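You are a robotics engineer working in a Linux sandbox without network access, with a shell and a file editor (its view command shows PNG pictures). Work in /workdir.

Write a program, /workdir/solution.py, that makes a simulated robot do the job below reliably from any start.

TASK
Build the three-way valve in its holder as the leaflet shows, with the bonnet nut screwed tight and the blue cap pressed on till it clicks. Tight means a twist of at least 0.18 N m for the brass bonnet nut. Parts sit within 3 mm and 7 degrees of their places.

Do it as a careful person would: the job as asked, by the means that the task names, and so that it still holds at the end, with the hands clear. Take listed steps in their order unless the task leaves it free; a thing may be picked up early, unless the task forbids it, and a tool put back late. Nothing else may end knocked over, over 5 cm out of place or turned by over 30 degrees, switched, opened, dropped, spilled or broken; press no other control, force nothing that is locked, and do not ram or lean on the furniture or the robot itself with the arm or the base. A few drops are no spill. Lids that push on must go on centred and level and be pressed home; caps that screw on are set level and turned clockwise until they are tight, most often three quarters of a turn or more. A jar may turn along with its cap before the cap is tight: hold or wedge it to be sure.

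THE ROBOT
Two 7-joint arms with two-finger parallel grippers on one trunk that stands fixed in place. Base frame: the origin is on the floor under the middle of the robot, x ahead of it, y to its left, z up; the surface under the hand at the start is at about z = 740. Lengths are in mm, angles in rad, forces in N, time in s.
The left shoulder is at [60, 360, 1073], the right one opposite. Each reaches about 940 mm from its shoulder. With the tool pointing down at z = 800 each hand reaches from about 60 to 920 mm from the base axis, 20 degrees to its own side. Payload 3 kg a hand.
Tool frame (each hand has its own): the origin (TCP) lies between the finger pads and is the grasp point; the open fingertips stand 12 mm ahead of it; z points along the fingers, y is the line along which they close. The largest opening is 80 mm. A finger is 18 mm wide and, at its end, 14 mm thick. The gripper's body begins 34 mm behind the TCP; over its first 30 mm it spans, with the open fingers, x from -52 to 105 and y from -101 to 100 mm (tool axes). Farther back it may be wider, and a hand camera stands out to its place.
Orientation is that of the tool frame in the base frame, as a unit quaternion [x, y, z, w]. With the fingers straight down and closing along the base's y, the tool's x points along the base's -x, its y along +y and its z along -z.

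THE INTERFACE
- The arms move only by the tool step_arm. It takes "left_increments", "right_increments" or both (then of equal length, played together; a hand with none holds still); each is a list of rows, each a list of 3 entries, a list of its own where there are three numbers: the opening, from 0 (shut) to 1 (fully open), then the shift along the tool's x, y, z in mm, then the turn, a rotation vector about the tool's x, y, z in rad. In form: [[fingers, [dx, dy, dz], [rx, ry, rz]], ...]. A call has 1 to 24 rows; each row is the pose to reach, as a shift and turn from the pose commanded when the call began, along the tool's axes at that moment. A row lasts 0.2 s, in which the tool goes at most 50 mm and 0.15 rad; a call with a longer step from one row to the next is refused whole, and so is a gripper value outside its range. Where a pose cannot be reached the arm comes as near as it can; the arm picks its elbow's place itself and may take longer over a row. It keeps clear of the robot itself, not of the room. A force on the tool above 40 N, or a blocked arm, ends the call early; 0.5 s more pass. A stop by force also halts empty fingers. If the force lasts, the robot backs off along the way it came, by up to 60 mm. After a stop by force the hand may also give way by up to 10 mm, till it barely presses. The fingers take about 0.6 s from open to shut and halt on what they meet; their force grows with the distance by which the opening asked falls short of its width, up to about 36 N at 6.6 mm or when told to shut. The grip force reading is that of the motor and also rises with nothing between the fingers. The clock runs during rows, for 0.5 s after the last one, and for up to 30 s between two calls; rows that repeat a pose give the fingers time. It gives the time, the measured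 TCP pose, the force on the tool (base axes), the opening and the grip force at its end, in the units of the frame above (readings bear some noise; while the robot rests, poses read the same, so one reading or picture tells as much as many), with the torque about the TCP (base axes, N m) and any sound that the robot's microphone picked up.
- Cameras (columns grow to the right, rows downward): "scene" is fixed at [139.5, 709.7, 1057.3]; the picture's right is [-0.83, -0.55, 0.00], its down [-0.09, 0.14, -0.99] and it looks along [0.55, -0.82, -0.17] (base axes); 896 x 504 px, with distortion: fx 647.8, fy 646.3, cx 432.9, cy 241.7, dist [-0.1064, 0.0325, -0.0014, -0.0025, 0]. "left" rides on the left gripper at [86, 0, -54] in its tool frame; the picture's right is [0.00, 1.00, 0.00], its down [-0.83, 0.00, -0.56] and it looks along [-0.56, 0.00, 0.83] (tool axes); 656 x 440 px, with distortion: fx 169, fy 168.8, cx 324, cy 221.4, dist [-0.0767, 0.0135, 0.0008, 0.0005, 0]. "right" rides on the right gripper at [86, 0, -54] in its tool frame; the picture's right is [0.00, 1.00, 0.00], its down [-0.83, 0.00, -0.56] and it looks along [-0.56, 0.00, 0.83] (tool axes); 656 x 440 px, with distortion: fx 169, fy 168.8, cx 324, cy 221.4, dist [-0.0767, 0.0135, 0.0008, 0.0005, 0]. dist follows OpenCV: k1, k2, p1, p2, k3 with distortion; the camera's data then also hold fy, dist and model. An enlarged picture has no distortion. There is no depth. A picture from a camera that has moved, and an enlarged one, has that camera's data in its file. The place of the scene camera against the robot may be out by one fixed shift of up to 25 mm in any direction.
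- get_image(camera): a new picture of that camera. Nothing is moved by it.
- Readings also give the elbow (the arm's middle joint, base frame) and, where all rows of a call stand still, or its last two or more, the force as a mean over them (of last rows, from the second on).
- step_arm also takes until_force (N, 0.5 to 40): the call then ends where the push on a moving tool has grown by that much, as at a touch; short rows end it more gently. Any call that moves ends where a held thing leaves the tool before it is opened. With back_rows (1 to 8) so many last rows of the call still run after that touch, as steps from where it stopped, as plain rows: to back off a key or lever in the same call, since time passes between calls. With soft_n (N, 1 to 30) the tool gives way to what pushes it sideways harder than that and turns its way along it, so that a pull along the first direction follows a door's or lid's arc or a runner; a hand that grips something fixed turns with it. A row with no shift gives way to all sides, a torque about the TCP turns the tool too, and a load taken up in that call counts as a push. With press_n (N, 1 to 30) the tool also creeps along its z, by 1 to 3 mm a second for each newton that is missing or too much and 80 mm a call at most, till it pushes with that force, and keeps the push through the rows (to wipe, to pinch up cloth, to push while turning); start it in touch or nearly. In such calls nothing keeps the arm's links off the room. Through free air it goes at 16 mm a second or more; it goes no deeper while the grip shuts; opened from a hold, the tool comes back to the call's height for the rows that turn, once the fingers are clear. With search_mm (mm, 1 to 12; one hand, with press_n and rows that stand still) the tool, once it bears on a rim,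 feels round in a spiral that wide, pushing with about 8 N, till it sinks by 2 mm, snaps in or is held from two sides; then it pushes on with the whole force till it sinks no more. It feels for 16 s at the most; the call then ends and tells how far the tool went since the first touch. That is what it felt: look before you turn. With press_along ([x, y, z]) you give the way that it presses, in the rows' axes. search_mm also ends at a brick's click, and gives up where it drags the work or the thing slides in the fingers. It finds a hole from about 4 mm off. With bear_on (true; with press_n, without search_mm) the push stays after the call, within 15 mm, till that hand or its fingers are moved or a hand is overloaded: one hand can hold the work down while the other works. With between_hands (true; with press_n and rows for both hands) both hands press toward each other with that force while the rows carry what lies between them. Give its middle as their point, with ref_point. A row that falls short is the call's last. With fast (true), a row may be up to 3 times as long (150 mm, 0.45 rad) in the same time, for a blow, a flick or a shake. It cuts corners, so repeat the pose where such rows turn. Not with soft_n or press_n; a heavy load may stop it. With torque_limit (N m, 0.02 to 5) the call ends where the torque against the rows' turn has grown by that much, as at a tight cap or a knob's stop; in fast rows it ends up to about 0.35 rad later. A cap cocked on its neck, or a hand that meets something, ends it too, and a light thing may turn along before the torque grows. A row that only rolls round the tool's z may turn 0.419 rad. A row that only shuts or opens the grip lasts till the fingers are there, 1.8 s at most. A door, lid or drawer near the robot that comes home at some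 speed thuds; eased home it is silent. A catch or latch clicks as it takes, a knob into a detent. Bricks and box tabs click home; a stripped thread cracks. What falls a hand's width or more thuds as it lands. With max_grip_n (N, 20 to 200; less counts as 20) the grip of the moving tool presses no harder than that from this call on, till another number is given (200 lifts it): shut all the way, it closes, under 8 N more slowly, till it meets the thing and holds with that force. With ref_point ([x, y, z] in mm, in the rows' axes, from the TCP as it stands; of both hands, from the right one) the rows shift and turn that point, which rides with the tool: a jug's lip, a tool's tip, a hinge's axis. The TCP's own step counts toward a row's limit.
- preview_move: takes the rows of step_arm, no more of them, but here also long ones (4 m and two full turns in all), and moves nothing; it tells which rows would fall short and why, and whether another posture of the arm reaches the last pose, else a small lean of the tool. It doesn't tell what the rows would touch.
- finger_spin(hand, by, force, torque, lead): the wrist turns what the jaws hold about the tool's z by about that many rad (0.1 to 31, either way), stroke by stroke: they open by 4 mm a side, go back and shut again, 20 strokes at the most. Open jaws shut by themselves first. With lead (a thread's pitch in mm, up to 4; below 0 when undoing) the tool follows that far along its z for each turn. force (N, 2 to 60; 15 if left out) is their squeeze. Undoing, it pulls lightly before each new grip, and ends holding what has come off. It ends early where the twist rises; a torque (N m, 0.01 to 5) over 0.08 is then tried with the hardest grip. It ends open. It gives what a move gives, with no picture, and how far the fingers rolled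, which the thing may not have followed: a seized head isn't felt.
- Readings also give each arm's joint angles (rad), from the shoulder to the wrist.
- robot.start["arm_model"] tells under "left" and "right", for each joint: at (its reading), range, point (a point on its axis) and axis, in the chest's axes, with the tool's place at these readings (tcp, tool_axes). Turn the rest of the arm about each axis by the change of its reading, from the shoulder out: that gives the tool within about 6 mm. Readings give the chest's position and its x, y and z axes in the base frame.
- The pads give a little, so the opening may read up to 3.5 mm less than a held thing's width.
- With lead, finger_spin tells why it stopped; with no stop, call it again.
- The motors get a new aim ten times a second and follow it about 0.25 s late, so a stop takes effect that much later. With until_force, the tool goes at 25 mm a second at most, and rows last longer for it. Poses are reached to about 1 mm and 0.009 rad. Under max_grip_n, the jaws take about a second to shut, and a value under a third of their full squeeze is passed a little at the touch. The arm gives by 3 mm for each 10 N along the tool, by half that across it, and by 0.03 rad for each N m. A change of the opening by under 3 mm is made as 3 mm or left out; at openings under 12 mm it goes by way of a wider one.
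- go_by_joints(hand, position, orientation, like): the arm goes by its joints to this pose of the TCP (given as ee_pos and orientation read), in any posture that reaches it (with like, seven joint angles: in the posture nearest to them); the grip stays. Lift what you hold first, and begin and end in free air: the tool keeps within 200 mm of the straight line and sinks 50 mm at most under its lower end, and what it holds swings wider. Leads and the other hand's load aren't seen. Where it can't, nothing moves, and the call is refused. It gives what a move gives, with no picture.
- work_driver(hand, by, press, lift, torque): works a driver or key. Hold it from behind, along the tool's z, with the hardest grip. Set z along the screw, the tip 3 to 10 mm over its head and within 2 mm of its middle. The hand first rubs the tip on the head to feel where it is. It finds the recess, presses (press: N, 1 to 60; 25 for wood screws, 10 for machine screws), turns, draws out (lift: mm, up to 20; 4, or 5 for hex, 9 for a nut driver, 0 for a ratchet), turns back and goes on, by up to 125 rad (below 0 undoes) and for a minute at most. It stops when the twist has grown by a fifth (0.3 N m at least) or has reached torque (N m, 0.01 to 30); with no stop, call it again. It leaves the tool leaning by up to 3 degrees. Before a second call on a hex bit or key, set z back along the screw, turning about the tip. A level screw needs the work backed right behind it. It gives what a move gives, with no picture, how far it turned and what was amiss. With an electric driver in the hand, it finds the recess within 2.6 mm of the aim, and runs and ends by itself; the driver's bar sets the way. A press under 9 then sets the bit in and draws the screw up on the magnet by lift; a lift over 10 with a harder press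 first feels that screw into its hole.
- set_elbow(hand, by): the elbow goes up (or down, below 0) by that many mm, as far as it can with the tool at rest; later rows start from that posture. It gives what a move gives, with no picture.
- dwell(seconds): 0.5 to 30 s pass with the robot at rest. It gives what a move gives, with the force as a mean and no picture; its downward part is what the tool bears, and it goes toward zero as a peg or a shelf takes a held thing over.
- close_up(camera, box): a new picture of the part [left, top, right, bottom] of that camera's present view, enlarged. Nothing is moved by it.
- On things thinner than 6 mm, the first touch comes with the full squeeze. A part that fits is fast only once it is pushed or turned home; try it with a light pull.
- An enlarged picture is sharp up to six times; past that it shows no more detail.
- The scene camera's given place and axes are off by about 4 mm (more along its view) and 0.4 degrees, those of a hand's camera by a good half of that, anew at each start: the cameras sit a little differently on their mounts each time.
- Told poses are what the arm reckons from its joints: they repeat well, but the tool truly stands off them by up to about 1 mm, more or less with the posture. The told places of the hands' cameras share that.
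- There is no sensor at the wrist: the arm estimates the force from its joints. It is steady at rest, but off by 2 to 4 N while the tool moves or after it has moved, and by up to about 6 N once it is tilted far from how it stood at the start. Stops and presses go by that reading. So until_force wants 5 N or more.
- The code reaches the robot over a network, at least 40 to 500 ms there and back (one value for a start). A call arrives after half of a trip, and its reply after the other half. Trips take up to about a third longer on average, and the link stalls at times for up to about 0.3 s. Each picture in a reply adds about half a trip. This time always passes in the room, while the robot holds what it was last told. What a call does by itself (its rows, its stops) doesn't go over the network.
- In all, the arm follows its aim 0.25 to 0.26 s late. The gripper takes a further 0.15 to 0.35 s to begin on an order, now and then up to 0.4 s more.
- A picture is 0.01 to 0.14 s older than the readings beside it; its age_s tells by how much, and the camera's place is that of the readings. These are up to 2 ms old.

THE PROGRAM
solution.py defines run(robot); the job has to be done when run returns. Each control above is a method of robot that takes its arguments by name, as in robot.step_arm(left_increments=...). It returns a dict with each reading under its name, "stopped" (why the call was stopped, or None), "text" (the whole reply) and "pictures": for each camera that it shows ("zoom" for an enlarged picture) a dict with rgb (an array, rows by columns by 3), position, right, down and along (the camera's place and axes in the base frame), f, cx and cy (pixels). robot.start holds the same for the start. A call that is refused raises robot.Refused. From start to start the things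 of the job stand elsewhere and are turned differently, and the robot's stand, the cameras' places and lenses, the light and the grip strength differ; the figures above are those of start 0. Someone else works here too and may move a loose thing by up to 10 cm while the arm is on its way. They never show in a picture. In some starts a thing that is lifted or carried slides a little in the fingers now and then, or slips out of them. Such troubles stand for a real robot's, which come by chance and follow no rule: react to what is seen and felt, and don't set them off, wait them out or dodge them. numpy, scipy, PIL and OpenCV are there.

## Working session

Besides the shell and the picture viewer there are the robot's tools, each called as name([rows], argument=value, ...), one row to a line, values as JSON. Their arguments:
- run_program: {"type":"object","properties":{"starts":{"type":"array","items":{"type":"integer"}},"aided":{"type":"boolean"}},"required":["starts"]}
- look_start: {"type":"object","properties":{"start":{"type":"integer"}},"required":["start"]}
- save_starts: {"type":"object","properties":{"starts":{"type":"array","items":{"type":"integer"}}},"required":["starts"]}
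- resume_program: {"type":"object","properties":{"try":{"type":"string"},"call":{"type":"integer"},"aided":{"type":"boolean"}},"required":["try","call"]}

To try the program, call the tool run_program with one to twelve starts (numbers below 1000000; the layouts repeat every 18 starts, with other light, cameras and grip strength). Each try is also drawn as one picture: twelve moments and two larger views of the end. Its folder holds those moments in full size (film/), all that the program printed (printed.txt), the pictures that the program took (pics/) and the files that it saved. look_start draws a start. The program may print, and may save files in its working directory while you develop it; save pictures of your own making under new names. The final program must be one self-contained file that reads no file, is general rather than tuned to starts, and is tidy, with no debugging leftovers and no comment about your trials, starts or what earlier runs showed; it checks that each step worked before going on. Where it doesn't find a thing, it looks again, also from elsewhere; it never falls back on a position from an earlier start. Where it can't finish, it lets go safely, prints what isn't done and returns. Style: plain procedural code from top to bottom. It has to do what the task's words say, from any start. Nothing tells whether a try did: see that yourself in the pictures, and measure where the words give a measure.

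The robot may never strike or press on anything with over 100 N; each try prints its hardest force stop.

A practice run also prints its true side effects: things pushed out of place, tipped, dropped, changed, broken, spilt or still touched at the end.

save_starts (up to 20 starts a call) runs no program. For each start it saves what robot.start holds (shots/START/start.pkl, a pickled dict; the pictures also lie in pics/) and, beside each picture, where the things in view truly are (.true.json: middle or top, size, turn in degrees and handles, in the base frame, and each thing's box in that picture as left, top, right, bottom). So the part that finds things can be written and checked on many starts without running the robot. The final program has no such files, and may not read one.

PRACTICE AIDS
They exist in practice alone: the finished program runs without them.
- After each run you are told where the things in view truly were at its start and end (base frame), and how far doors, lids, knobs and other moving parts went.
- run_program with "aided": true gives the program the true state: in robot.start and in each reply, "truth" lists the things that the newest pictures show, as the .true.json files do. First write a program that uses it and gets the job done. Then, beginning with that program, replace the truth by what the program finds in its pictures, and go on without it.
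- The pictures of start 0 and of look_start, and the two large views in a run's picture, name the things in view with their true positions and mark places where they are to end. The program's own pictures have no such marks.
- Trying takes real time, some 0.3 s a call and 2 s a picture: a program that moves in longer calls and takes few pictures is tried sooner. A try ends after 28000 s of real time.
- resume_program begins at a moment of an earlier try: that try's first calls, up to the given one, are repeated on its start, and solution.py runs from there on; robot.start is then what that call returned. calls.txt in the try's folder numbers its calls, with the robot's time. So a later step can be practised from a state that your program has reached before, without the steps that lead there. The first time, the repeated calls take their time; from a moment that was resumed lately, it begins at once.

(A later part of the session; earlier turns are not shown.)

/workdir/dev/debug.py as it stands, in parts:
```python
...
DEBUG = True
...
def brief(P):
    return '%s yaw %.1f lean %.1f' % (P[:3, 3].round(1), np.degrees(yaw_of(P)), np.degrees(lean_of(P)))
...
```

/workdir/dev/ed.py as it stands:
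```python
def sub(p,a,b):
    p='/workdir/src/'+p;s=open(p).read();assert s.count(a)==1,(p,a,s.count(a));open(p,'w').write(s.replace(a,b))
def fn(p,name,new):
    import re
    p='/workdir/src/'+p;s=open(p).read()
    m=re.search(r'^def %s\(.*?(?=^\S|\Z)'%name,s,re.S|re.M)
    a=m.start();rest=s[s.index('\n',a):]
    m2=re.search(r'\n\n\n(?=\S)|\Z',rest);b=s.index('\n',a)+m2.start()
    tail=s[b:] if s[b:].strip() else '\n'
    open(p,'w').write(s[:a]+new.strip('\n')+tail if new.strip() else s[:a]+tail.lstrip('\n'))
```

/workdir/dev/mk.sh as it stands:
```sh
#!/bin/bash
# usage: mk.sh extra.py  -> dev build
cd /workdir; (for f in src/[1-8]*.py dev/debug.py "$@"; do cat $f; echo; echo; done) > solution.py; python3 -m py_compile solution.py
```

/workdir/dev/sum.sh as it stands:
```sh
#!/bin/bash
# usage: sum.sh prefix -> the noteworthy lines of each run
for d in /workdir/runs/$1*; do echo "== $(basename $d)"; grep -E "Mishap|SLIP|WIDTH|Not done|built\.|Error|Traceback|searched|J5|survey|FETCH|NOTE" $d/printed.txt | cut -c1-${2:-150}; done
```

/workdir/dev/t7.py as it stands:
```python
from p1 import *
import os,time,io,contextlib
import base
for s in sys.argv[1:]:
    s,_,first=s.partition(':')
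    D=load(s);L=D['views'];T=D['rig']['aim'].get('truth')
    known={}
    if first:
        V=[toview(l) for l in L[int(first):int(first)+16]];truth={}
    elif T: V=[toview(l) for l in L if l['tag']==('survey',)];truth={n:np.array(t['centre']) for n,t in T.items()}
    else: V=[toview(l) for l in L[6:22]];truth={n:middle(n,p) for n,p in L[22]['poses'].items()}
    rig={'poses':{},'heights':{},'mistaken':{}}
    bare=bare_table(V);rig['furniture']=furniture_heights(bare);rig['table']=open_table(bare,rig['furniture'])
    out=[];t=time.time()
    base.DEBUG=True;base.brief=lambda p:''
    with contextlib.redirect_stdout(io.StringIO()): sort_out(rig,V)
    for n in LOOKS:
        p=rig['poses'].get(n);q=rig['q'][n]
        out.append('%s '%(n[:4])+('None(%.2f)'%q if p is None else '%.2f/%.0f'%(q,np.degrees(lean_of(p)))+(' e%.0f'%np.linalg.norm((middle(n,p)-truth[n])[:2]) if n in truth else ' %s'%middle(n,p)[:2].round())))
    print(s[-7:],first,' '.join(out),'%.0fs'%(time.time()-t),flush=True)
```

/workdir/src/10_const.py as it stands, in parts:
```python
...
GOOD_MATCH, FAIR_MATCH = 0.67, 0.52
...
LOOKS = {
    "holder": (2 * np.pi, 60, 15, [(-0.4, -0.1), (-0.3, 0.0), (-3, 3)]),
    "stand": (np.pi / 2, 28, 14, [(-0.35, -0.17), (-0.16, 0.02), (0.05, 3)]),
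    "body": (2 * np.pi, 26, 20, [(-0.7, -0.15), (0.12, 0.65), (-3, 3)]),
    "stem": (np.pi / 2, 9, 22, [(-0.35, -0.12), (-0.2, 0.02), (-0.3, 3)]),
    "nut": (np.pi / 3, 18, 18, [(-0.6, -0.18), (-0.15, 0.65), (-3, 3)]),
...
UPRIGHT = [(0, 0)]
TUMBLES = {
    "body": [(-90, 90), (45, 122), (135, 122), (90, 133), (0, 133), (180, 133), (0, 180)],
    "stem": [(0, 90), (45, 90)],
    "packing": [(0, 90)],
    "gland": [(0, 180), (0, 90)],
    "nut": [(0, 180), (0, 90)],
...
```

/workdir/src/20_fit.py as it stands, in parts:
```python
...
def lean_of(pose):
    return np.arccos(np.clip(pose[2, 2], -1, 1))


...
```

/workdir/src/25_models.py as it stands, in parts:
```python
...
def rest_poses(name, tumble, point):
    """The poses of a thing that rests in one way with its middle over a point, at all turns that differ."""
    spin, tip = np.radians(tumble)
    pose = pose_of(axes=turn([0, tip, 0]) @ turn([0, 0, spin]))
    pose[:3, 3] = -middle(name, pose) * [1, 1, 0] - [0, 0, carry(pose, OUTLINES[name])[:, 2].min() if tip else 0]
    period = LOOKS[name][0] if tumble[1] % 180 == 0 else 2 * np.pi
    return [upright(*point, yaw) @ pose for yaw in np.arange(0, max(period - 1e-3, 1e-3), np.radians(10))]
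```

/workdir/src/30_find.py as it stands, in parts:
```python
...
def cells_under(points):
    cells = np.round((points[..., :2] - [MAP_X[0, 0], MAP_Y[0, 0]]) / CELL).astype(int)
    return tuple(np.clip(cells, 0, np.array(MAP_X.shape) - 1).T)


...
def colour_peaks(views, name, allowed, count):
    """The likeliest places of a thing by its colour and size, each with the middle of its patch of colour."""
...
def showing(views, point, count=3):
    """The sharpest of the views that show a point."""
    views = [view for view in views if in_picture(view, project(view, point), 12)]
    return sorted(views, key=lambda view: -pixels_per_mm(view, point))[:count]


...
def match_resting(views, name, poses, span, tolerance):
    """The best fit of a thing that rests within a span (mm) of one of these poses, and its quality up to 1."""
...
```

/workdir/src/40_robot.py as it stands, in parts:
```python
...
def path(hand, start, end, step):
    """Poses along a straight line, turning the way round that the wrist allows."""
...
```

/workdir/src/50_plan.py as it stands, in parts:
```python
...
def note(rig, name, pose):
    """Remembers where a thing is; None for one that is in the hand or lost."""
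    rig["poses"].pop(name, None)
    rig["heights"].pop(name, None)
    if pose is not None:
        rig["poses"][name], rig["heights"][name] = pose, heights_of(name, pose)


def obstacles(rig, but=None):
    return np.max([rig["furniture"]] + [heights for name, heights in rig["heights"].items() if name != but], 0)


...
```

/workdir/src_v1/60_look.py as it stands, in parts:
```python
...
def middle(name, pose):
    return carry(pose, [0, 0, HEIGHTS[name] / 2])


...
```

View /tmp/a.png

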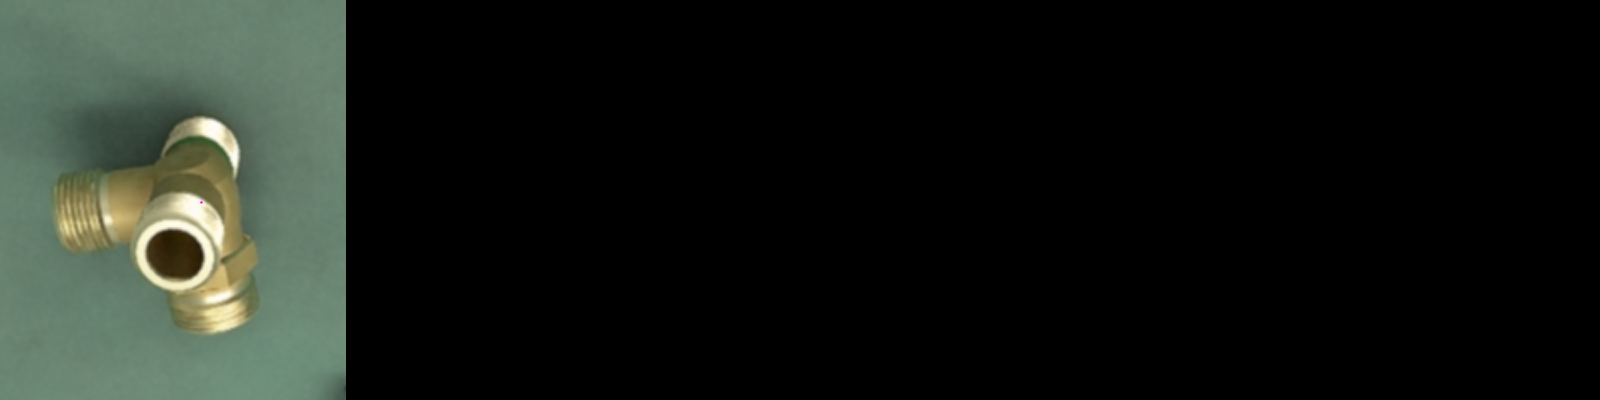

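```bash
cd /workdir && python3 - <<'E'
import sys;sys.path.insert(0,'dev')
from ed import *
fn('30_find.py','search','''
def search(views, name, allowed):
    """The matches of a thing in these views, each as a pose and its quality, the best first."""
    _, radius, height, _ = LOOKS[name]
    fits = []
    for peak, centre in colour_peaks(views, name, allowed, 5):
        near = showing(views, peak + [0, 0, height])
        for tumble in UPRIGHT + TUMBLES.get(name, []) if near else []:
            point = centre if tumble[1] or name == "body" else peak
            span = 18 if name == "stem" and tumble[1] else min(3 + 0.45 * radius, 14)
            fits.append(match_resting(near, name, rest_poses(name, tumble, point), span, 0.6 + max(radius, span) / 30))
            if DEBUG and fits[-1][1] < .66 and fits[-1][1] > .5: print('   ', name, tumble, point[:2], fits[-1][0][:3, 3].round(1), round(fits[-1][1], 2))
            if not tumble[1] and fits[-1][1] > GOOD_MATCH:
                break
        if any(quality > GOOD_MATCH for _, quality in fits):
            break
    return sorted(fits, key=lambda fit: -fit[1] - 0.03 * fit[0][2, 2])
''')
fn('60_look.py','sort_out','''
def sort_out(rig, views):
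    """Notes the things that these views show and that aren't known yet, the clear matches first."""
    fits = {}
    for least in (GOOD_MATCH, FAIR_MATCH):
        for name in [name for name in LOOKS if name not in rig["poses"]]:
            free = rig["table"] & (obstacles(rig) == 0) & (rig["mistaken"].get(name, 0) < 2)
            fits[name] = fits[name] if name in fits else search(views, name, free)
            note(rig, name, next((pose for pose, quality in fits[name]
                                  if quality > least and free[cells_under(middle(name, pose))]), None))
            if DEBUG: rig.setdefault('q', {})[name] = next((q for p, q in fits[name] if p is rig['poses'].get(name)), max([0] + [q for p, q in fits[name]]))
            if DEBUG and (least < .6 or name in rig['poses'] and lean_of(rig['poses'][name]) > .3): print('survey', name, brief(rig['poses'][name]) if name in rig['poses'] else None, round(rig['q'][name], 2))
''')
E
dev/mk.sh; cd dev; export OMP_NUM_THREADS=1 OPENBLAS_NUM_THREADS=1; (timeout 550 python3 t7.py 023_start21 020_start0 028_start1 028_start1:151 028_start1:264 027_start4:51 > /tmp/u1a.txt &  timeout 550 python3 t7.py  028_start3 028_start3:74 028_start3:126 028_start3:159 028_start3:237 027_start1:33 > /tmp/u1b.txt; wait); cat /tmp/u1a.txt /tmp/u1b.txt
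```

```text
start21  hold 0.78/0 e0 stan 0.78/0 e0 body 0.77/0 e1 stem 0.70/0 e0 nut 0.72/0 e0 hand 0.79/0 e0 glan 0.71/0 e0 dust 0.88/0 e0 pack 0.61/0 e56 cap 0.80/0 e0 36s
_start0  hold 0.81/0 e0 stan 0.81/0 e0 body 0.78/0 e0 stem 0.69/0 e0 nut 0.70/0 e0 hand 0.92/0 e0 glan 0.81/0 e0 dust 0.78/0 e0 pack 0.65/0 e0 cap 0.81/0 e0 31s
_start1  hold 0.78/0 e0 stan 0.83/0 e0 body 0.69/0 e0 stem 0.64/0 e270 nut 0.73/0 e0 hand 0.82/0 e0 glan 0.67/0 e0 dust 0.68/0 e0 pack 0.80/0 e0 cap 0.71/0 e0 65s
_start1 151 hold 0.81/0 [699.  22.] stan 0.85/0 [751. 299.] body None(0.29) stem 0.64/0 [771. 118.] nut 0.63/0 [563.  24.] hand 0.82/0 [ 723. -262.] glan 0.68/0 [813. -16.] dust 0.67/0 [ 629. -129.] pack 0.79/0 [520. 193.] cap 0.73/0 [730. 145.] 95s
_start1 264 hold 0.78/0 [699.  23.] stan 0.86/0 [751. 299.] body None(0.29) stem None(0.62) nut 0.65/0 [562.  26.] hand 0.81/0 [ 724. -262.] glan 0.69/0 [813. -16.] dust 0.68/0 [ 629. -129.] pack 0.79/0 [520. 193.] cap 0.71/0 [730. 145.] 86s
_start4 51 hold 0.83/0 [650.  19.] stan 0.73/0 [700. 299.] body None(0.78) stem 0.76/0 [792. 105.] nut 0.83/0 [564. -92.] hand 0.92/0 [ 585. -262.] glan 0.76/0 [ 759. -113.] dust 0.77/0 [ 805. -227.] pack 0.69/0 [681. 189.] cap 0.81/0 [ 721. -183.] 19s
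_start3  hold 0.76/0 e0 stan 0.75/0 e0 body 0.71/0 e0 stem 0.68/0 e0 nut 0.72/0 e0 hand 0.71/0 e0 glan 0.66/0 e0 dust 0.89/0 e0 pack 0.69/0 e0 cap 0.77/0 e0 30s
_start3 74 hold 0.79/0 [ 649. -128.] stan 0.71/0 [701. 149.] body 0.55/88 [ 529. -248.] stem 0.69/0 [ 519. -245.] nut 0.72/0 [826. -72.] hand 0.71/0 [731. -63.] glan 0.64/0 [613.   1.] dust 0.90/0 [ 596. -353.] pack 0.71/0 [773.   2.] cap 0.76/0 [ 819. -224.] 80s
_start3 126 hold 0.77/0 [ 649. -128.] stan 0.75/0 [701. 149.] body 0.85/0 [ 480. -205.] stem 0.70/90 [605. -49.] nut 0.71/0 [826. -72.] hand 0.74/0 [731. -63.] glan 0.72/0 [613.   1.] dust 0.90/0 [ 596. -353.] pack 0.69/0 [774.   2.] cap 0.79/0 [ 819. -224.] 54s
_start3 159 hold 0.76/0 [ 649. -129.] stan 0.76/0 [701. 149.] body 0.86/0 [ 480. -205.] stem 0.63/91 [583. 111.] nut 0.72/0 [826. -72.] hand 0.73/0 [732. -64.] glan 0.67/0 [613.   1.] dust 0.90/0 [ 596. -353.] pack 0.71/0 [773.   2.] cap 0.73/0 [ 819. -224.] 59s
_start3 237 hold 0.77/0 [ 649. -128.] stan 0.77/0 [699. 152.] body 0.85/0 [ 480. -205.] stem 0.66/0 [577. 111.] nut 0.83/0 [337. -86.] hand 0.76/0 [427.  37.] glan 0.66/0 [613.   1.] dust 0.90/0 [ 596. -353.] pack 0.69/0 [773.   2.] cap 0.70/90 [ 529. -156.] 38s
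_start1 33 hold 0.73/0 [699.  20.] stan 0.87/0 [751. 299.] body 0.69/120 [703. 148.] stem 0.62/0 [771. 118.] nut 0.69/0 [622. -55.] hand 0.79/0 [ 724. -262.] glan 0.68/0 [ 780. -129.] dust 0.68/0 [ 629. -129.] pack 0.80/0 [520. 193.] cap 0.91/0 [639. 310.] 46s
```

```bash
cd /workdir && python3 - <<'E'
import sys;sys.path.insert(0,'dev')
from ed import *
sub('60_look.py','''            free = rig["table"] & (obstacles(rig) == 0) & (rig["mistaken"].get(name, 0) < 2)
            fits[name] = fits[name] if name in fits else search(views, name, free)
''','''            free = (obstacles(rig) == rig["furniture"]) & (rig["mistaken"].get(name, 0) < 2)
            fits[name] = fits[name] if name in fits else search(views, name, free & rig["table"])
''')
E
dev/mk.sh
```

```text
(no output)
```

run_program(starts=[30,31,32,33,34,35])

```text
start 30: the program ran to its end; ended at 803 s after 281 calls; force stops 0; side effects: none; picture: runs/030_start30/film.png
truly, at the start (base frame, mm): green-marked valve body middle [705.0, 232.0, 765.0], turned 136.0 degrees; steel valve stem middle [527.0, 188.0, 778.0], turned 166.0 degrees; white packing ring middle [642.0, -9.0, 744.0], turned -137.0 degrees; black steel gland middle [499.0, 119.0, 746.0], turned 139.0 degrees; yellow dust ring middle [606.0, -127.0, 744.0], turned -180.0 degrees; red wing handle middle [580.0, -223.0, 748.0], turned -68.0 degrees; brass bonnet nut middle [361.0, -98.0, 751.0], turned -177.0 degrees; blue stem cap middle [720.0, 103.0, 746.0], turned 96.0 degrees; plug stand middle [600.0, 300.0, 747.0], turned -90.0 degrees; leaflet middle [886.0, 34.0, 873.0], turned -96.0 degrees
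truly, at the end (base frame, mm): green-marked valve body middle [537.0, 20.0, 795.0], turned -90.0 degrees; steel valve stem middle [549.0, 20.0, 824.0], turned -90.0 degrees; white packing ring middle [549.0, 20.0, 814.0], turned -128.0 degrees; black steel gland middle [550.0, 20.0, 824.0], turned 138.0 degrees; yellow dust ring middle [550.0, 20.0, 838.0], turned -167.0 degrees; red wing handle middle [549.0, 20.0, 850.0], turned 88.0 degrees; brass bonnet nut middle [549.0, 20.0, 823.0], turned 154.0 degrees; blue stem cap middle [549.0, 20.0, 861.0], turned 27.0 degrees; plug stand middle [600.0, 300.0, 747.0], turned -90.0 degrees
                                                                                                                                                                                                                                                                                                                                                                                                                                                                                                                                                                                                                                                                                                                                                                                                                                                                                                                                                                                                                                                                                                                                                                                                                                                                                                                                                                                                                                                                                                                                                                                                                                                                                                                                                                                                                        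                                                                                                                                                                                                                                                                                                                                                                                                                                                                                                                                                                                                                                                                                                                                                                          =

start 31: the program ran to its end; ended at 1202 s after 400 calls; force stops 0; side effects: none; picture: runs/030_start31/film.png
truly, at the start (base frame, mm): green-marked valve body middle [746.0, 132.0, 765.0], turned 37.0 degrees; steel valve stem middle [477.0, 121.0, 778.0], turned -48.0 degrees; white packing ring middle [444.0, -53.0, 744.0], turned -101.0 degrees; black steel gland middle [479.0, 326.0, 746.0], turned 116.0 degrees; yellow dust ring middle [625.0, -297.0, 744.0], turned 126.0 degrees; red wing handle middle [465.0, -150.0, 748.0], turned 166.0 degrees; brass bonnet nut middle [749.0, 19.0, 751.0], turned 7.0 degrees; blue stem cap middle [743.0, -61.0, 746.0], turned 126.0 degrees; plug stand middle [650.0, 250.0, 747.0], turned -90.0 degrees; leaflet middle [963.0, 5.0, 873.0], turned -91.0 degrees
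truly, at the end (base frame, mm): green-marked valve body middle [588.0, -31.0, 795.0], turned -91.0 degrees; steel valve stem middle [600.0, -31.0, 824.0], turned -98.0 degrees; white packing ring middle [600.0, -31.0, 814.0], turned -117.0 degrees; black steel gland middle [600.0, -31.0, 824.0], turned 110.0 degrees; yellow dust ring middle [600.0, -31.0, 838.0], turned 116.0 degrees; red wing handle middle [600.0, -31.0, 850.0], turned 88.0 degrees; brass bonnet nut middle [600.0, -31.0, 823.0], turned -27.0 degrees; blue stem cap middle [600.0, -31.0, 861.0], turned -165.0 degrees; plug stand middle [650.0, 250.0, 747.0], turned -90.0 degrees
                                                                                                                                                                                                                                                                                                                                                                                                                                                                                                                                                                                                                                                                                                                                                                                                                                                                                                                                                                                                                                                                                                                                                                                                                                                                                                                                                                                                                                                                                                                                                                                                                                                                                                                                                                                                               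                                                                                                                                                                                                                                                                                                                                                                                                                                                                                                                                                                                                                                                                                                                                                                                   =

start 32: the program ran to its end; ended at 667 s after 282 calls; force stops 0; side effects: none; picture: runs/030_start32/film.png
truly, at the start (base frame, mm): green-marked valve body middle [512.0, -55.0, 765.0], turned -46.0 degrees; steel valve stem middle [518.0, 38.0, 778.0], turned 96.0 degrees; white packing ring middle [752.0, -39.0, 744.0], turned 36.0 degrees; black steel gland middle [596.0, 102.0, 746.0], turned -114.0 degrees; yellow dust ring middle [860.0, -35.0, 744.0], turned -99.0 degrees; red wing handle middle [681.0, -182.0, 748.0], turned 15.0 degrees; brass bonnet nut middle [741.0, -120.0, 751.0], turned 152.0 degrees; blue stem cap middle [855.0, -130.0, 746.0], turned -176.0 degrees; plug stand middle [700.0, 250.0, 747.0], turned -90.0 degrees
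truly, at the end (base frame, mm): green-marked valve body middle [638.0, -30.0, 795.0], turned -90.0 degrees; steel valve stem middle [650.0, -30.0, 824.0], turned -90.0 degrees; white packing ring middle [651.0, -30.0, 814.0], turned 35.0 degrees; black steel gland middle [651.0, -30.0, 824.0], turned -116.0 degrees; yellow dust ring middle [650.0, -31.0, 838.0], turned -165.0 degrees; red wing handle middle [650.0, -30.0, 850.0], turned 90.0 degrees; brass bonnet nut middle [650.0, -30.0, 823.0], turned 122.0 degrees; blue stem cap middle [650.0, -30.0, 861.0], turned -96.0 degrees; plug stand middle [700.0, 250.0, 747.0], turned -90.0 degrees
                                                                                                                                                                                                                                                                                                                                                                                                                                                                                                                                                                                                                                                                                                                                                                                                                                                                                                                                                                                                                                                                                                                                                                                                                                                                                                                                                                                                                                                                                                                                                                                                                                                                                                                                                                                                                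                                                                                                                                                                                                                                                                                                                                                                                                                                                                                                                                                                                                                                                                                                                                                                                  =

start 33: the program ran to its end; ended at 620 s after 256 calls; force stops 0; side effects: none; picture: runs/030_start33/film.png
truly, at the start (base frame, mm): green-marked valve body middle [672.0, 211.0, 765.0], turned -36.0 degrees; steel valve stem middle [601.0, 31.0, 778.0], turned 128.0 degrees; white packing ring middle [516.0, 255.0, 744.0], turned 119.0 degrees; black steel gland middle [631.0, -117.0, 746.0], turned 112.0 degrees; yellow dust ring middle [678.0, -238.0, 744.0], turned -148.0 degrees; red wing handle middle [784.0, -109.0, 748.0], turned -176.0 degrees; brass bonnet nut middle [790.0, 95.0, 751.0], turned 163.0 degrees; blue stem cap middle [723.0, -279.0, 746.0], turned 170.0 degrees; plug stand middle [750.0, 300.0, 747.0], turned -90.0 degrees
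truly, at the end (base frame, mm): green-marked valve body middle [688.0, 20.0, 795.0], turned -91.0 degrees; steel valve stem middle [700.0, 20.0, 824.0], turned -90.0 degrees; white packing ring middle [700.0, 20.0, 814.0], turned 126.0 degrees; black steel gland middle [700.0, 19.0, 824.0], turned 121.0 degrees; yellow dust ring middle [700.0, 19.0, 838.0], turned -158.0 degrees; red wing handle middle [700.0, 20.0, 850.0], turned -91.0 degrees; brass bonnet nut middle [700.0, 20.0, 823.0], turned 126.0 degrees; blue stem cap middle [700.0, 20.0, 861.0], turned -109.0 degrees
                                                                                                                                                                                                                                                                                                                                                                                                                                                                                                                                                                                                                                                                                                                                                                                                                                                                                                                                                                                                                                                                                                                                                                                                                                                                                                                                                                                                                                                                                                                                                                                                                                                                                                                                                                                                                                                                                     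                                                                                                                                                                                                                                                                                                                                                                                                                                                                                                                                                                                                                                                                                                             =

start 34: the program ran to its end; ended at 808 s after 305 calls; force stops 0; side effects: none; picture: runs/030_start34/film.png
truly, at the start (base frame, mm): green-marked valve body middle [751.0, -192.0, 765.0], turned 103.0 degrees; steel valve stem middle [634.0, 228.0, 778.0], turned 117.0 degrees; white packing ring middle [785.0, 49.0, 744.0], turned -151.0 degrees; black steel gland middle [553.0, -58.0, 746.0], turned -62.0 degrees; yellow dust ring middle [798.0, -385.0, 744.0], turned 18.0 degrees; red wing handle middle [872.0, -155.0, 748.0], turned 115.0 degrees; brass bonnet nut middle [630.0, -150.0, 751.0], turned 147.0 degrees; blue stem cap middle [743.0, 85.0, 746.0], turned 100.0 degrees; plug stand middle [750.0, 250.0, 747.0], turned -90.0 degrees
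truly, at the end (base frame, mm): green-marked valve body middle [688.0, -29.0, 795.0], turned -91.0 degrees; steel valve stem middle [701.0, -30.0, 824.0], turned -91.0 degrees; white packing ring middle [701.0, -30.0, 814.0], turned -163.0 degrees; black steel gland middle [701.0, -30.0, 824.0], turned -54.0 degrees; yellow dust ring middle [701.0, -29.0, 838.0], turned 18.0 degrees; red wing handle middle [701.0, -30.0, 850.0], turned 90.0 degrees; brass bonnet nut middle [700.0, -30.0, 823.0], turned 125.0 degrees; blue stem cap middle [701.0, -30.0, 861.0], turned 90.0 degrees
                                                                                                                                                                                                                                                                                                                                                                                                                                                                                                                                                                                                                                                                                                                                                                                                                                                                                                                                                                                                                                                                                                                                                                                                                                                                                                                                                                                                                                                                                                                                                                                                                                                                                                                                                                                                                                                                                 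                                                                                                                                                                                                                                                                                                                                                                                                                                                                                                                                                                                                                                                                                                                 =

start 35: the program ran to its end; ended at 553 s after 238 calls; force stops 0; side effects: none; picture: runs/030_start35/film.png
truly, at the start (base frame, mm): green-marked valve body middle [736.0, -192.0, 765.0], turned 180.0 degrees; steel valve stem middle [750.0, -32.0, 778.0], turned 6.0 degrees; white packing ring middle [642.0, 165.0, 744.0], turned -142.0 degrees; black steel gland middle [633.0, 270.0, 746.0], turned 26.0 degrees; yellow dust ring middle [816.0, -137.0, 744.0], turned -37.0 degrees; red wing handle middle [837.0, -332.0, 748.0], turned 61.0 degrees; brass bonnet nut middle [697.0, 131.0, 751.0], turned 136.0 degrees; blue stem cap middle [696.0, -303.0, 746.0], turned -154.0 degrees; plug stand middle [700.0, 200.0, 747.0], turned -90.0 degrees
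truly, at the end (base frame, mm): green-marked valve body middle [638.0, -80.0, 795.0], turned -91.0 degrees; steel valve stem middle [650.0, -80.0, 824.0], turned -94.0 degrees; white packing ring middle [650.0, -81.0, 814.0], turned -148.0 degrees; black steel gland middle [650.0, -80.0, 824.0], turned 31.0 degrees; yellow dust ring middle [650.0, -80.0, 838.0], turned -26.0 degrees; red wing handle middle [650.0, -80.0, 850.0], turned 89.0 degrees; brass bonnet nut middle [650.0, -80.0, 823.0], turned 123.0 degrees; blue stem cap middle [650.0, -80.0, 861.0], turned -74.0 degrees
                                                                                                                                                                                                                                                                                                                                                                                                                                                                                                                                                                                                                                                                                                                                                                                                                                                                                                                                                                                                                                                                                                                                                                                                                                                                                                                                                                                                                                                                                                                                                                                                                                                                                                                                                                                                                                                                                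                                                                                                                                                                                                                                                                                                                                                                                                                                                                                                                                                                                                                                                                                                                  =
```

```bash
cd /workdir; dev/sum.sh 030 170; grep -E "built |on valve|held (stem|handle)|lowered (stem|handle)|spin" runs/030_start31/printed.txt | cut -c1-200
```

```text
== 030_start30
Mishap: the nut can't be seen or got at where it was thought to be.
  searched nut short 0.1 off [ 5.  -0.5]
  searched handle short -0.9 off [1.4 2.4]
The valve is built.
== 030_start31
  searched nut short -0.5 off [ 4.5 -1. ]
  SLIP handle after 2.1 s moved [-1.  1. 28.]
Mishap: the handle has slipped out of the hand.
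survey handle [ 467.4 -143.6  751.1] yaw 154.5 lean 88.7 0.65
t843 handle left FETCH tilt 34 yaw -100 table [ 467.2 -142.2  751.3] yaw 153.6 lean 89.8 0.61
Mishap: the handle can't be seen or got at where it was thought to be.
  J5 left [-2.449, 0.846, 2.307, 2.855, -0.712, 1.012, 0.321] [385.4, 383.3, 986.9]
  J5 left [-2.498, 0.913, 2.278, 2.798, -0.724, 1.157, 0.37] [378.1, 428.7, 1003.6]
survey handle [ 467.1 -143.5  751.2] yaw 154.2 lean 88.8 0.65
  J5 left [0.967, 0.41, -0.019, 2.183, 1.299, 0.391, -1.932] [406.8, -117.3, 853.4]
  J5 left [0.929, 0.548, 0.033, 2.075, 1.367, 0.403, -2.065] [407.1, -140.0, 811.5]
  J5 left [0.866, 0.611, -0.047, 1.988, 1.286, 0.51, -2.084] [473.2, -112.5, 803.2]
t921 handle left FETCH tilt 34 yaw -101 table [ 467.3 -142.   751.3] yaw 152.7 lean 89.7 0.6
  J5 left [0.857, 0.613, -0.049, 1.983, 1.269, 0.536, -2.093] [474.4, -111.8, 803.3]
  J5 left [0.846, 0.738, -0.005, 1.894, 1.326, 0.492, -2.147] [470.8, -128.4, 757.9]
  J5 left [0.845, 0.74, -0.005, 1.894, 1.326, 0.492, -2.147] [470.9, -128.0, 757.6]
  J5 left [0.853, 0.672, -0.017, 1.932, 1.281, 0.508, -2.093] [471.0, -127.9, 785.4]
  J5 left [2.114, 1.086, -1.0, 2.225, -0.161, 0.295, -1.272] [415.0, -71.6, 783.1]
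  J5 left [1.204, 0.684, -0.141, 2.073, -1.379, 0.819, -0.52] [415.0, -71.8, 755.2]
  J5 left [1.204, 0.684, -0.141, 2.073, -1.379, 0.819, -0.52] [415.0, -71.8, 755.2]
  J5 left [1.197, 0.541, -0.129, 2.143, -1.337, 0.848, -0.611] [414.5, -71.6, 810.2]
  SLIP handle after 6.8 s moved [166.  32. 147.]
Mishap: the handle has slipped out of the hand.
survey handle [539.9 -79.2 751.2] yaw -54.4 lean 89.6 0.9
  J5 left [0.995, 0.559, -0.267, 2.08, -1.018, 0.473, 2.068] [526.4, -20.4, 813.4]
  J5 left [0.995, 0.559, -0.267, 2.08, -1.019, 0.473, 2.068] [526.3, -20.3, 813.5]
t1039 handle left FETCH tilt 34 yaw 21 table [539.9 -78.7 751.6] yaw -54.3 lean 89.8 0.9
  J5 left [-0.094, 0.911, 0.81, 2.056, 0.529, 0.586, 0.946] [424.7, -85.0, 782.4]
  J5 left [0.473, 0.754, 0.225, 1.958, 1.11, 0.866, 0.599] [424.9, -84.8, 754.5]
  J5 left [0.473, 0.754, 0.225, 1.96, 1.11, 0.866, 0.599] [424.8, -84.8, 754.5]
  J5 left [0.464, 0.618, 0.23, 2.025, 1.087, 0.906, 0.672] [424.7, -84.9, 810.1]
The valve is built.
== 030_start32
  J5 right [0.382, 1.093, 0.143, 1.194, -1.143, 0.429, -1.763] [796.7, 26.3, 810.1]
  J5 right [0.278, 1.15, 0.159, 1.133, -1.108, 0.37, -1.885] [835.7, -34.3, 800.8]
t83 dust right FETCH tilt 40 yaw 180 table [860.7 -35.  740.7] yaw -0.0 lean 0.0 0.84
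  J5 right [0.274, 1.152, 0.162, 1.133, -1.108, 0.365, -1.894] [835.7, -33.8, 800.8]
  J5 right [0.276, 1.356, 0.19, 0.885, -1.054, 0.393, -2.0] [854.9, -34.2, 756.6]
  J5 right [0.278, 1.356, 0.19, 0.885, -1.054, 0.393, -1.998] [854.8, -34.2, 756.5]
  J5 right [0.267, 1.276, 0.197, 0.96, -1.051, 0.401, -2.0] [855.3, -34.2, 784.3]
t116 cap right FETCH tilt 20 yaw 30 table [ 855.5 -130.4  740.9] yaw 0.0 lean 0.0 0.93
  J5 left [-0.147, 0.696, 0.805, 1.963, -0.712, 0.789, -2.761] [554.1, 8.1, 845.5]
  J5 left [-0.147, 0.696, 0.805, 1.963, -0.712, 0.789, -2.759] [553.7, 8.1, 845.4]
  searched dust short -0.9 off [ 1.1 -2. ]
  searched handle short 0.4 off [-0.  0.]
The valve is built.
== 030_start33
  searched nut short -0.2 off [0.3 2.5]
The valve is built.
== 030_start34
t102 packing left FETCH tilt 14 yaw -10 table [785.3  48.7 740.4] yaw 0.0 lean 0.0 0.88
t118 packing left FETCH tilt 14 yaw -10 table [785.1  49.1 740.7] yaw 0.0 lean 0.0 0.91
t166 handle right FETCH tilt 25 yaw -32 table [ 872.8 -154.7  740.3] yaw 114.5 lean 0.0 0.9
t180 handle right FETCH tilt 32 yaw 147 table [ 872.9 -154.5  740.9] yaw 115.1 lean 0.0 0.85
  J5 right [0.133, 0.653, -0.023, 1.96, -1.054, 0.579, -1.028] [677.8, -328.0, 783.8]
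  J5 right [0.124, 0.721, -0.019, 1.923, -1.1, 0.564, -0.979] [678.5, -328.2, 755.8]
  J5 right [0.124, 0.721, -0.019, 1.923, -1.1, 0.564, -0.979] [678.5, -328.2, 755.8]
  J5 right [0.101, 0.59, 0.014, 1.986, -1.033, 0.613, -1.068] [677.7, -328.4, 810.7]
  J5 left [-0.178, 0.766, 0.803, 1.658, -0.635, 0.997, -2.018] [660.6, 47.1, 900.9]
  J5 left [-0.18, 0.784, 0.857, 1.6, -0.654, 1.065, -2.278] [663.4, 31.3, 924.1]
  searched nut short 0.4 off [-1.3 -1.4]
The valve is built.
== 030_start35
  searched nut short 0.6 off [-1.1  1.7]
The valve is built.
  on valve body [0.5 0.  0.4] yaw -0.5 lean 0.4 [0.75]
  built body [ 0.6 -0.3 30.8] yaw -0.3 lean 0.4 0.71
  held stem [-0.3  0.  68.6] same [-0.6 -0.3 68.6] 0.71 slid [ 0.9 -0.2 66.4] [-0.1 -0.2 -0.1] 0.79
  lowered stem short 0.1 off [1.6 0.5]
  on valve stem [ 0.1 -0.5  0.9] yaw -0.8 lean 0.3 [0.71]
  built stem [ 1.1 -0.8 47.6] yaw -0.8 lean 0.3 0.73
  on valve packing [ 0.1 -0.1  0.7] yaw -0.0 lean 0.1 [0.81]
  built stem [ 1.  -0.9 47.7] yaw -0.6 lean 0.3 0.64
  on valve gland [0.2 0.1 0.6] yaw -0.0 lean 0.2 [0.86]
  built stem [ 1.  -0.9 47.7] yaw -0.4 lean 0.3 0.68
  spin [600.3, -30.2, 835.6] ['fingers rolled: 12.008', 'strokes: 5']
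  spin [600.3, -30.2, 836.0] ['fingers rolled: 6.842', 'strokes: 4', 'stopped: the twist at the wrist rose to the torque asked for']
  spin [599.4, -30.7, 843.5] ['fingers rolled: 3.875', 'strokes: 6', 'stopped: it turns too hard, or the strokes slip, at about 0.39 N m']
  spin [598.3, -30.0, 847.2] ['fingers rolled: 6.754', 'strokes: 4', 'stopped: the grip shut on nothing']
  spin [600.6, -29.6, 849.2] ['fingers rolled: 12.008', 'strokes: 5']
  spin [600.9, -30.7, 849.2] ['fingers rolled: 3.735', 'strokes: 4', 'stopped: it turns too hard, or the strokes slip, at about 0.17 N m']
  on valve nut [-0.3  0.9  0.7] yaw 4.7 lean 0.2 [0.91]
  spin [600.1, -31.8, 833.3] ['fingers rolled: 0.035', 'strokes: 2', 'stopped: the twist at the wrist rose to the torque asked for']
  spin [599.5, -30.8, 833.8] ['fingers rolled: 0.017', 'strokes: 2', 'stopped: the twist at the wrist rose to the torque asked for']
  on valve nut [-0.1  0.5  0.5] yaw 2.9 lean 0.1 [0.9]
  built stem [ 0.9 -0.5 47.7] yaw -0.4 lean 0.6 0.59
  on valve dust [0.1 0.2 0.2] yaw -0.0 lean 0.1 [0.82]
  held handle [-7.7  0.  13.2] same [-7.8 -0.2 13.2] 0.51 slid [-6.9 -0.1 14. ] [-0.1  6.4  0.4] 0.53
  held handle [-7.7  0.  13.3] same [-7.6  0.2 13.3] 0.76 slid [-6.5 -0.  13.4] [ 0.3  2.9 -0.4] 0.57
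  built stem [ 0.9 -0.5 47.7] yaw -0.8 lean 0.6 0.55
  held handle [ 0.1 -0.  13.3] same [ 0.2 -0.  13.3] 0.72 slid [ 0.1 -0.  13.3] [ 0.   0.2 -0.6] 0.75
  lowered handle short -0.4 off [-0.4  0.6]
  on valve handle [-0.7 -0.2  0.2] yaw -0.2 lean 0.3 [0.73]
  built stem [ 0.8 -0.6 47.7] yaw -0.4 lean 0.5 0.62
  on valve cap [-0.1  0.3  0.2] yaw -0.0 lean 0.3 [0.96]
```

```bash
cd /workdir; for s in 30 32 33 34 35; do echo == $s; grep -E "built stem|on valve (stem|handle)|held (stem|handle)|lowered (stem|handle)" runs/030_start$s/printed.txt | cut -c1-170; done
```

```text
== 30
  held stem [-0.6 -0.  69.5] same [-0.8 -0.1 69.4] 0.69 slid [ 0.5 -0.  67.6] [-0.  -0.  -0.1] 0.76
  lowered stem short -0.1 off [ 0.9 -0.1]
  on valve stem [ 0.  -0.6  0.6] yaw 0.7 lean 0.1 [0.74]
  built stem [ 0.5 -1.  47.6] yaw 0.4 lean 0.1 0.65
  built stem [ 0.4 -0.9 47.6] yaw 0.3 lean 0.2 0.66
  built stem [ 0.4 -1.1 47.6] yaw 0.2 lean 0.2 0.62
  built stem [ 0.6 -1.1 47.6] yaw 0.2 lean 0.1 0.46
  built stem [ 0.6 -0.9 47.6] yaw 0.4 lean 0.1 0.44
  held handle [-0.2  0.  12.7] same [-0.2 -0.  12.7] 0.59 slid [-1.  -0.  13.2] [ 0.1 -0.2 -0.3] 0.7
  lowered handle short 8.8 off [0.6 0.5]
  on valve handle [-1.4  0.7  0.3] yaw -0.8 lean 0.7 [0.72]
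  built stem [ 0.4 -0.9 47.6] yaw 0.3 lean 0.3 0.5
== 32
  held stem [-0.5 -0.  68.7] same [-0.9 -0.2 68.7] 0.6 slid [ 0.2 -0.2 67. ] [ 0.   0.6 -0.2] 0.68
  lowered stem short -0.9 off [-0.3  0.8]
  on valve stem [-0.6 -0.6  1.7] yaw 1.3 lean 0.2 [0.68]
  built stem [-1.   0.6 47.6] yaw 0.9 lean 0.2 0.7
  built stem [-1.   0.6 47.7] yaw 0.6 lean 0.2 0.68
  built stem [-1.   0.6 47.7] yaw 0.1 lean 0.2 0.62
  built stem [-0.8  0.6 47.7] yaw -0.2 lean 0.3 0.47
  built stem [-0.5  0.4 47.7] yaw -0.5 lean 0.4 0.5
  held handle [ 0.2 -0.  13.2] same [-0.1 -0.  13.2] 0.64 slid [-0.  -0.  13.2] [-0.1  0.2  0. ] 0.64
  lowered handle short 10.3 off [ 0.8 -0.6]
  on valve handle [0.1 0.  0.5] yaw 0.2 lean 0.6 [0.76]
  built stem [-0.5  0.2 47.7] yaw -0.0 lean 0.5 0.62
== 33
  held stem [-0.1 -0.  68.7] same [-0.5  0.4 68.7] 0.62 slid [ 2.1  0.1 65.5] [ 0.1  0.7 -0.2] 0.7
  lowered stem short -0.9 off [-0.  -0.3]
  on valve stem [0.  0.1 0.6] yaw 0.2 lean 0.1 [0.76]
  built stem [ 1.   0.6 47.6] yaw 0.2 lean 0.1 0.66
  built stem [ 0.9  0.6 47.7] yaw -0.0 lean 0.1 0.73
  built stem [ 1.1  0.6 47.7] yaw 0.2 lean 0.1 0.6
  built stem [ 0.8  0.6 47.7] yaw -0.1 lean 0.1 0.61
  built stem [ 0.5  0.4 47.7] yaw -0.4 lean 0.4 0.63
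  held handle [-0.3  0.  13. ] same [-0.2 -0.  13. ] 0.61 slid [-1.   0.  13.5] [ 0.1 -0.3 -0.5] 0.73
  lowered handle short -0.2 off [0.8 0.2]
  on valve handle [ 0.2 -0.8  0.2] yaw -0.9 lean 0.2 [0.77]
  built stem [ 0.5  0.3 47.7] yaw -0.3 lean 0.4 0.64
== 34
  held handle [-5.1 -0.  15.1] same [-5.9 -0.1 15. ] 0.45 slid [-5.3 -0.1 14.7] [0.2 0.7 0. ] 0.5
  held stem [-0.5  0.  68.6] same [-0.6 -0.1 68.6] 0.63 slid [ 1.1 -0.2 66.3] [-0.1  0.  -0.1] 0.67
  lowered stem short -6.0 off [0. 0.]
  on valve stem [-0.1  0.5  0.8] yaw -0.5 lean 0.3 [0.78]
  built stem [-0.8  1.3 47.6] yaw -0.5 lean 0.2 0.7
  built stem [-0.8  1.3 47.7] yaw -0.2 lean 0.0 0.71
  built stem [-0.7  1.3 47.7] yaw 0.1 lean 0.1 0.69
  built stem [-0.5  1.1 47.7] yaw -0.3 lean 0.4 0.61
  built stem [-0.5  1.1 47.7] yaw -0.8 lean 0.4 0.63
  held handle [-0.2 -0.  12.9] same [-0.6 -0.1 12.9] 0.68 slid [-0.1 -0.  12.6] [-0.  -0.3  0.5] 0.67
  lowered handle short -0.2 off [0.5 0.5]
  on valve handle [ 0.4 -0.7  0.3] yaw 0.6 lean 0.1 [0.7]
  built stem [-0.6  1.  47.7] yaw -1.1 lean 0.5 0.65
== 35
  held stem [-0.3 -0.  68.4] same [-0.6  0.1 68.4] 0.72 slid [ 0.2 -0.  67. ] [ 0.2 -0.4  0.3] 0.78
  lowered stem short -0.9 off [0.6 0.2]
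  on valve stem [ 0.5 -0.5  0.9] yaw 0.1 lean 0.2 [0.8]
  built stem [-0.3 -0.4 47.6] yaw -0.1 lean 0.2 0.62
  built stem [-0.3 -0.4 47.7] yaw -0.2 lean 0.2 0.55
  built stem [-0.3 -0.2 47.7] yaw -0.6 lean 0.3 0.55
  built stem [-0.1 -0.3 47.7] yaw -1.0 lean 0.2 0.68
  built stem [-0.1 -0.4 47.7] yaw -1.8 lean 0.1 0.72
  held handle [ 0.5  0.  13.3] same [-0.1 -0.1 13.2] 0.74 slid [-0.2 -0.1 13.2] [ 0.  -0.2  0.4] 0.69
  lowered handle short 0.2 off [ 0.5 -0.1]
  on valve handle [0.  0.4 0.2] yaw 0.4 lean 0.4 [0.71]
  built stem [-0.1 -0.4 47.7] yaw -1.8 lean 0.2 0.7
```

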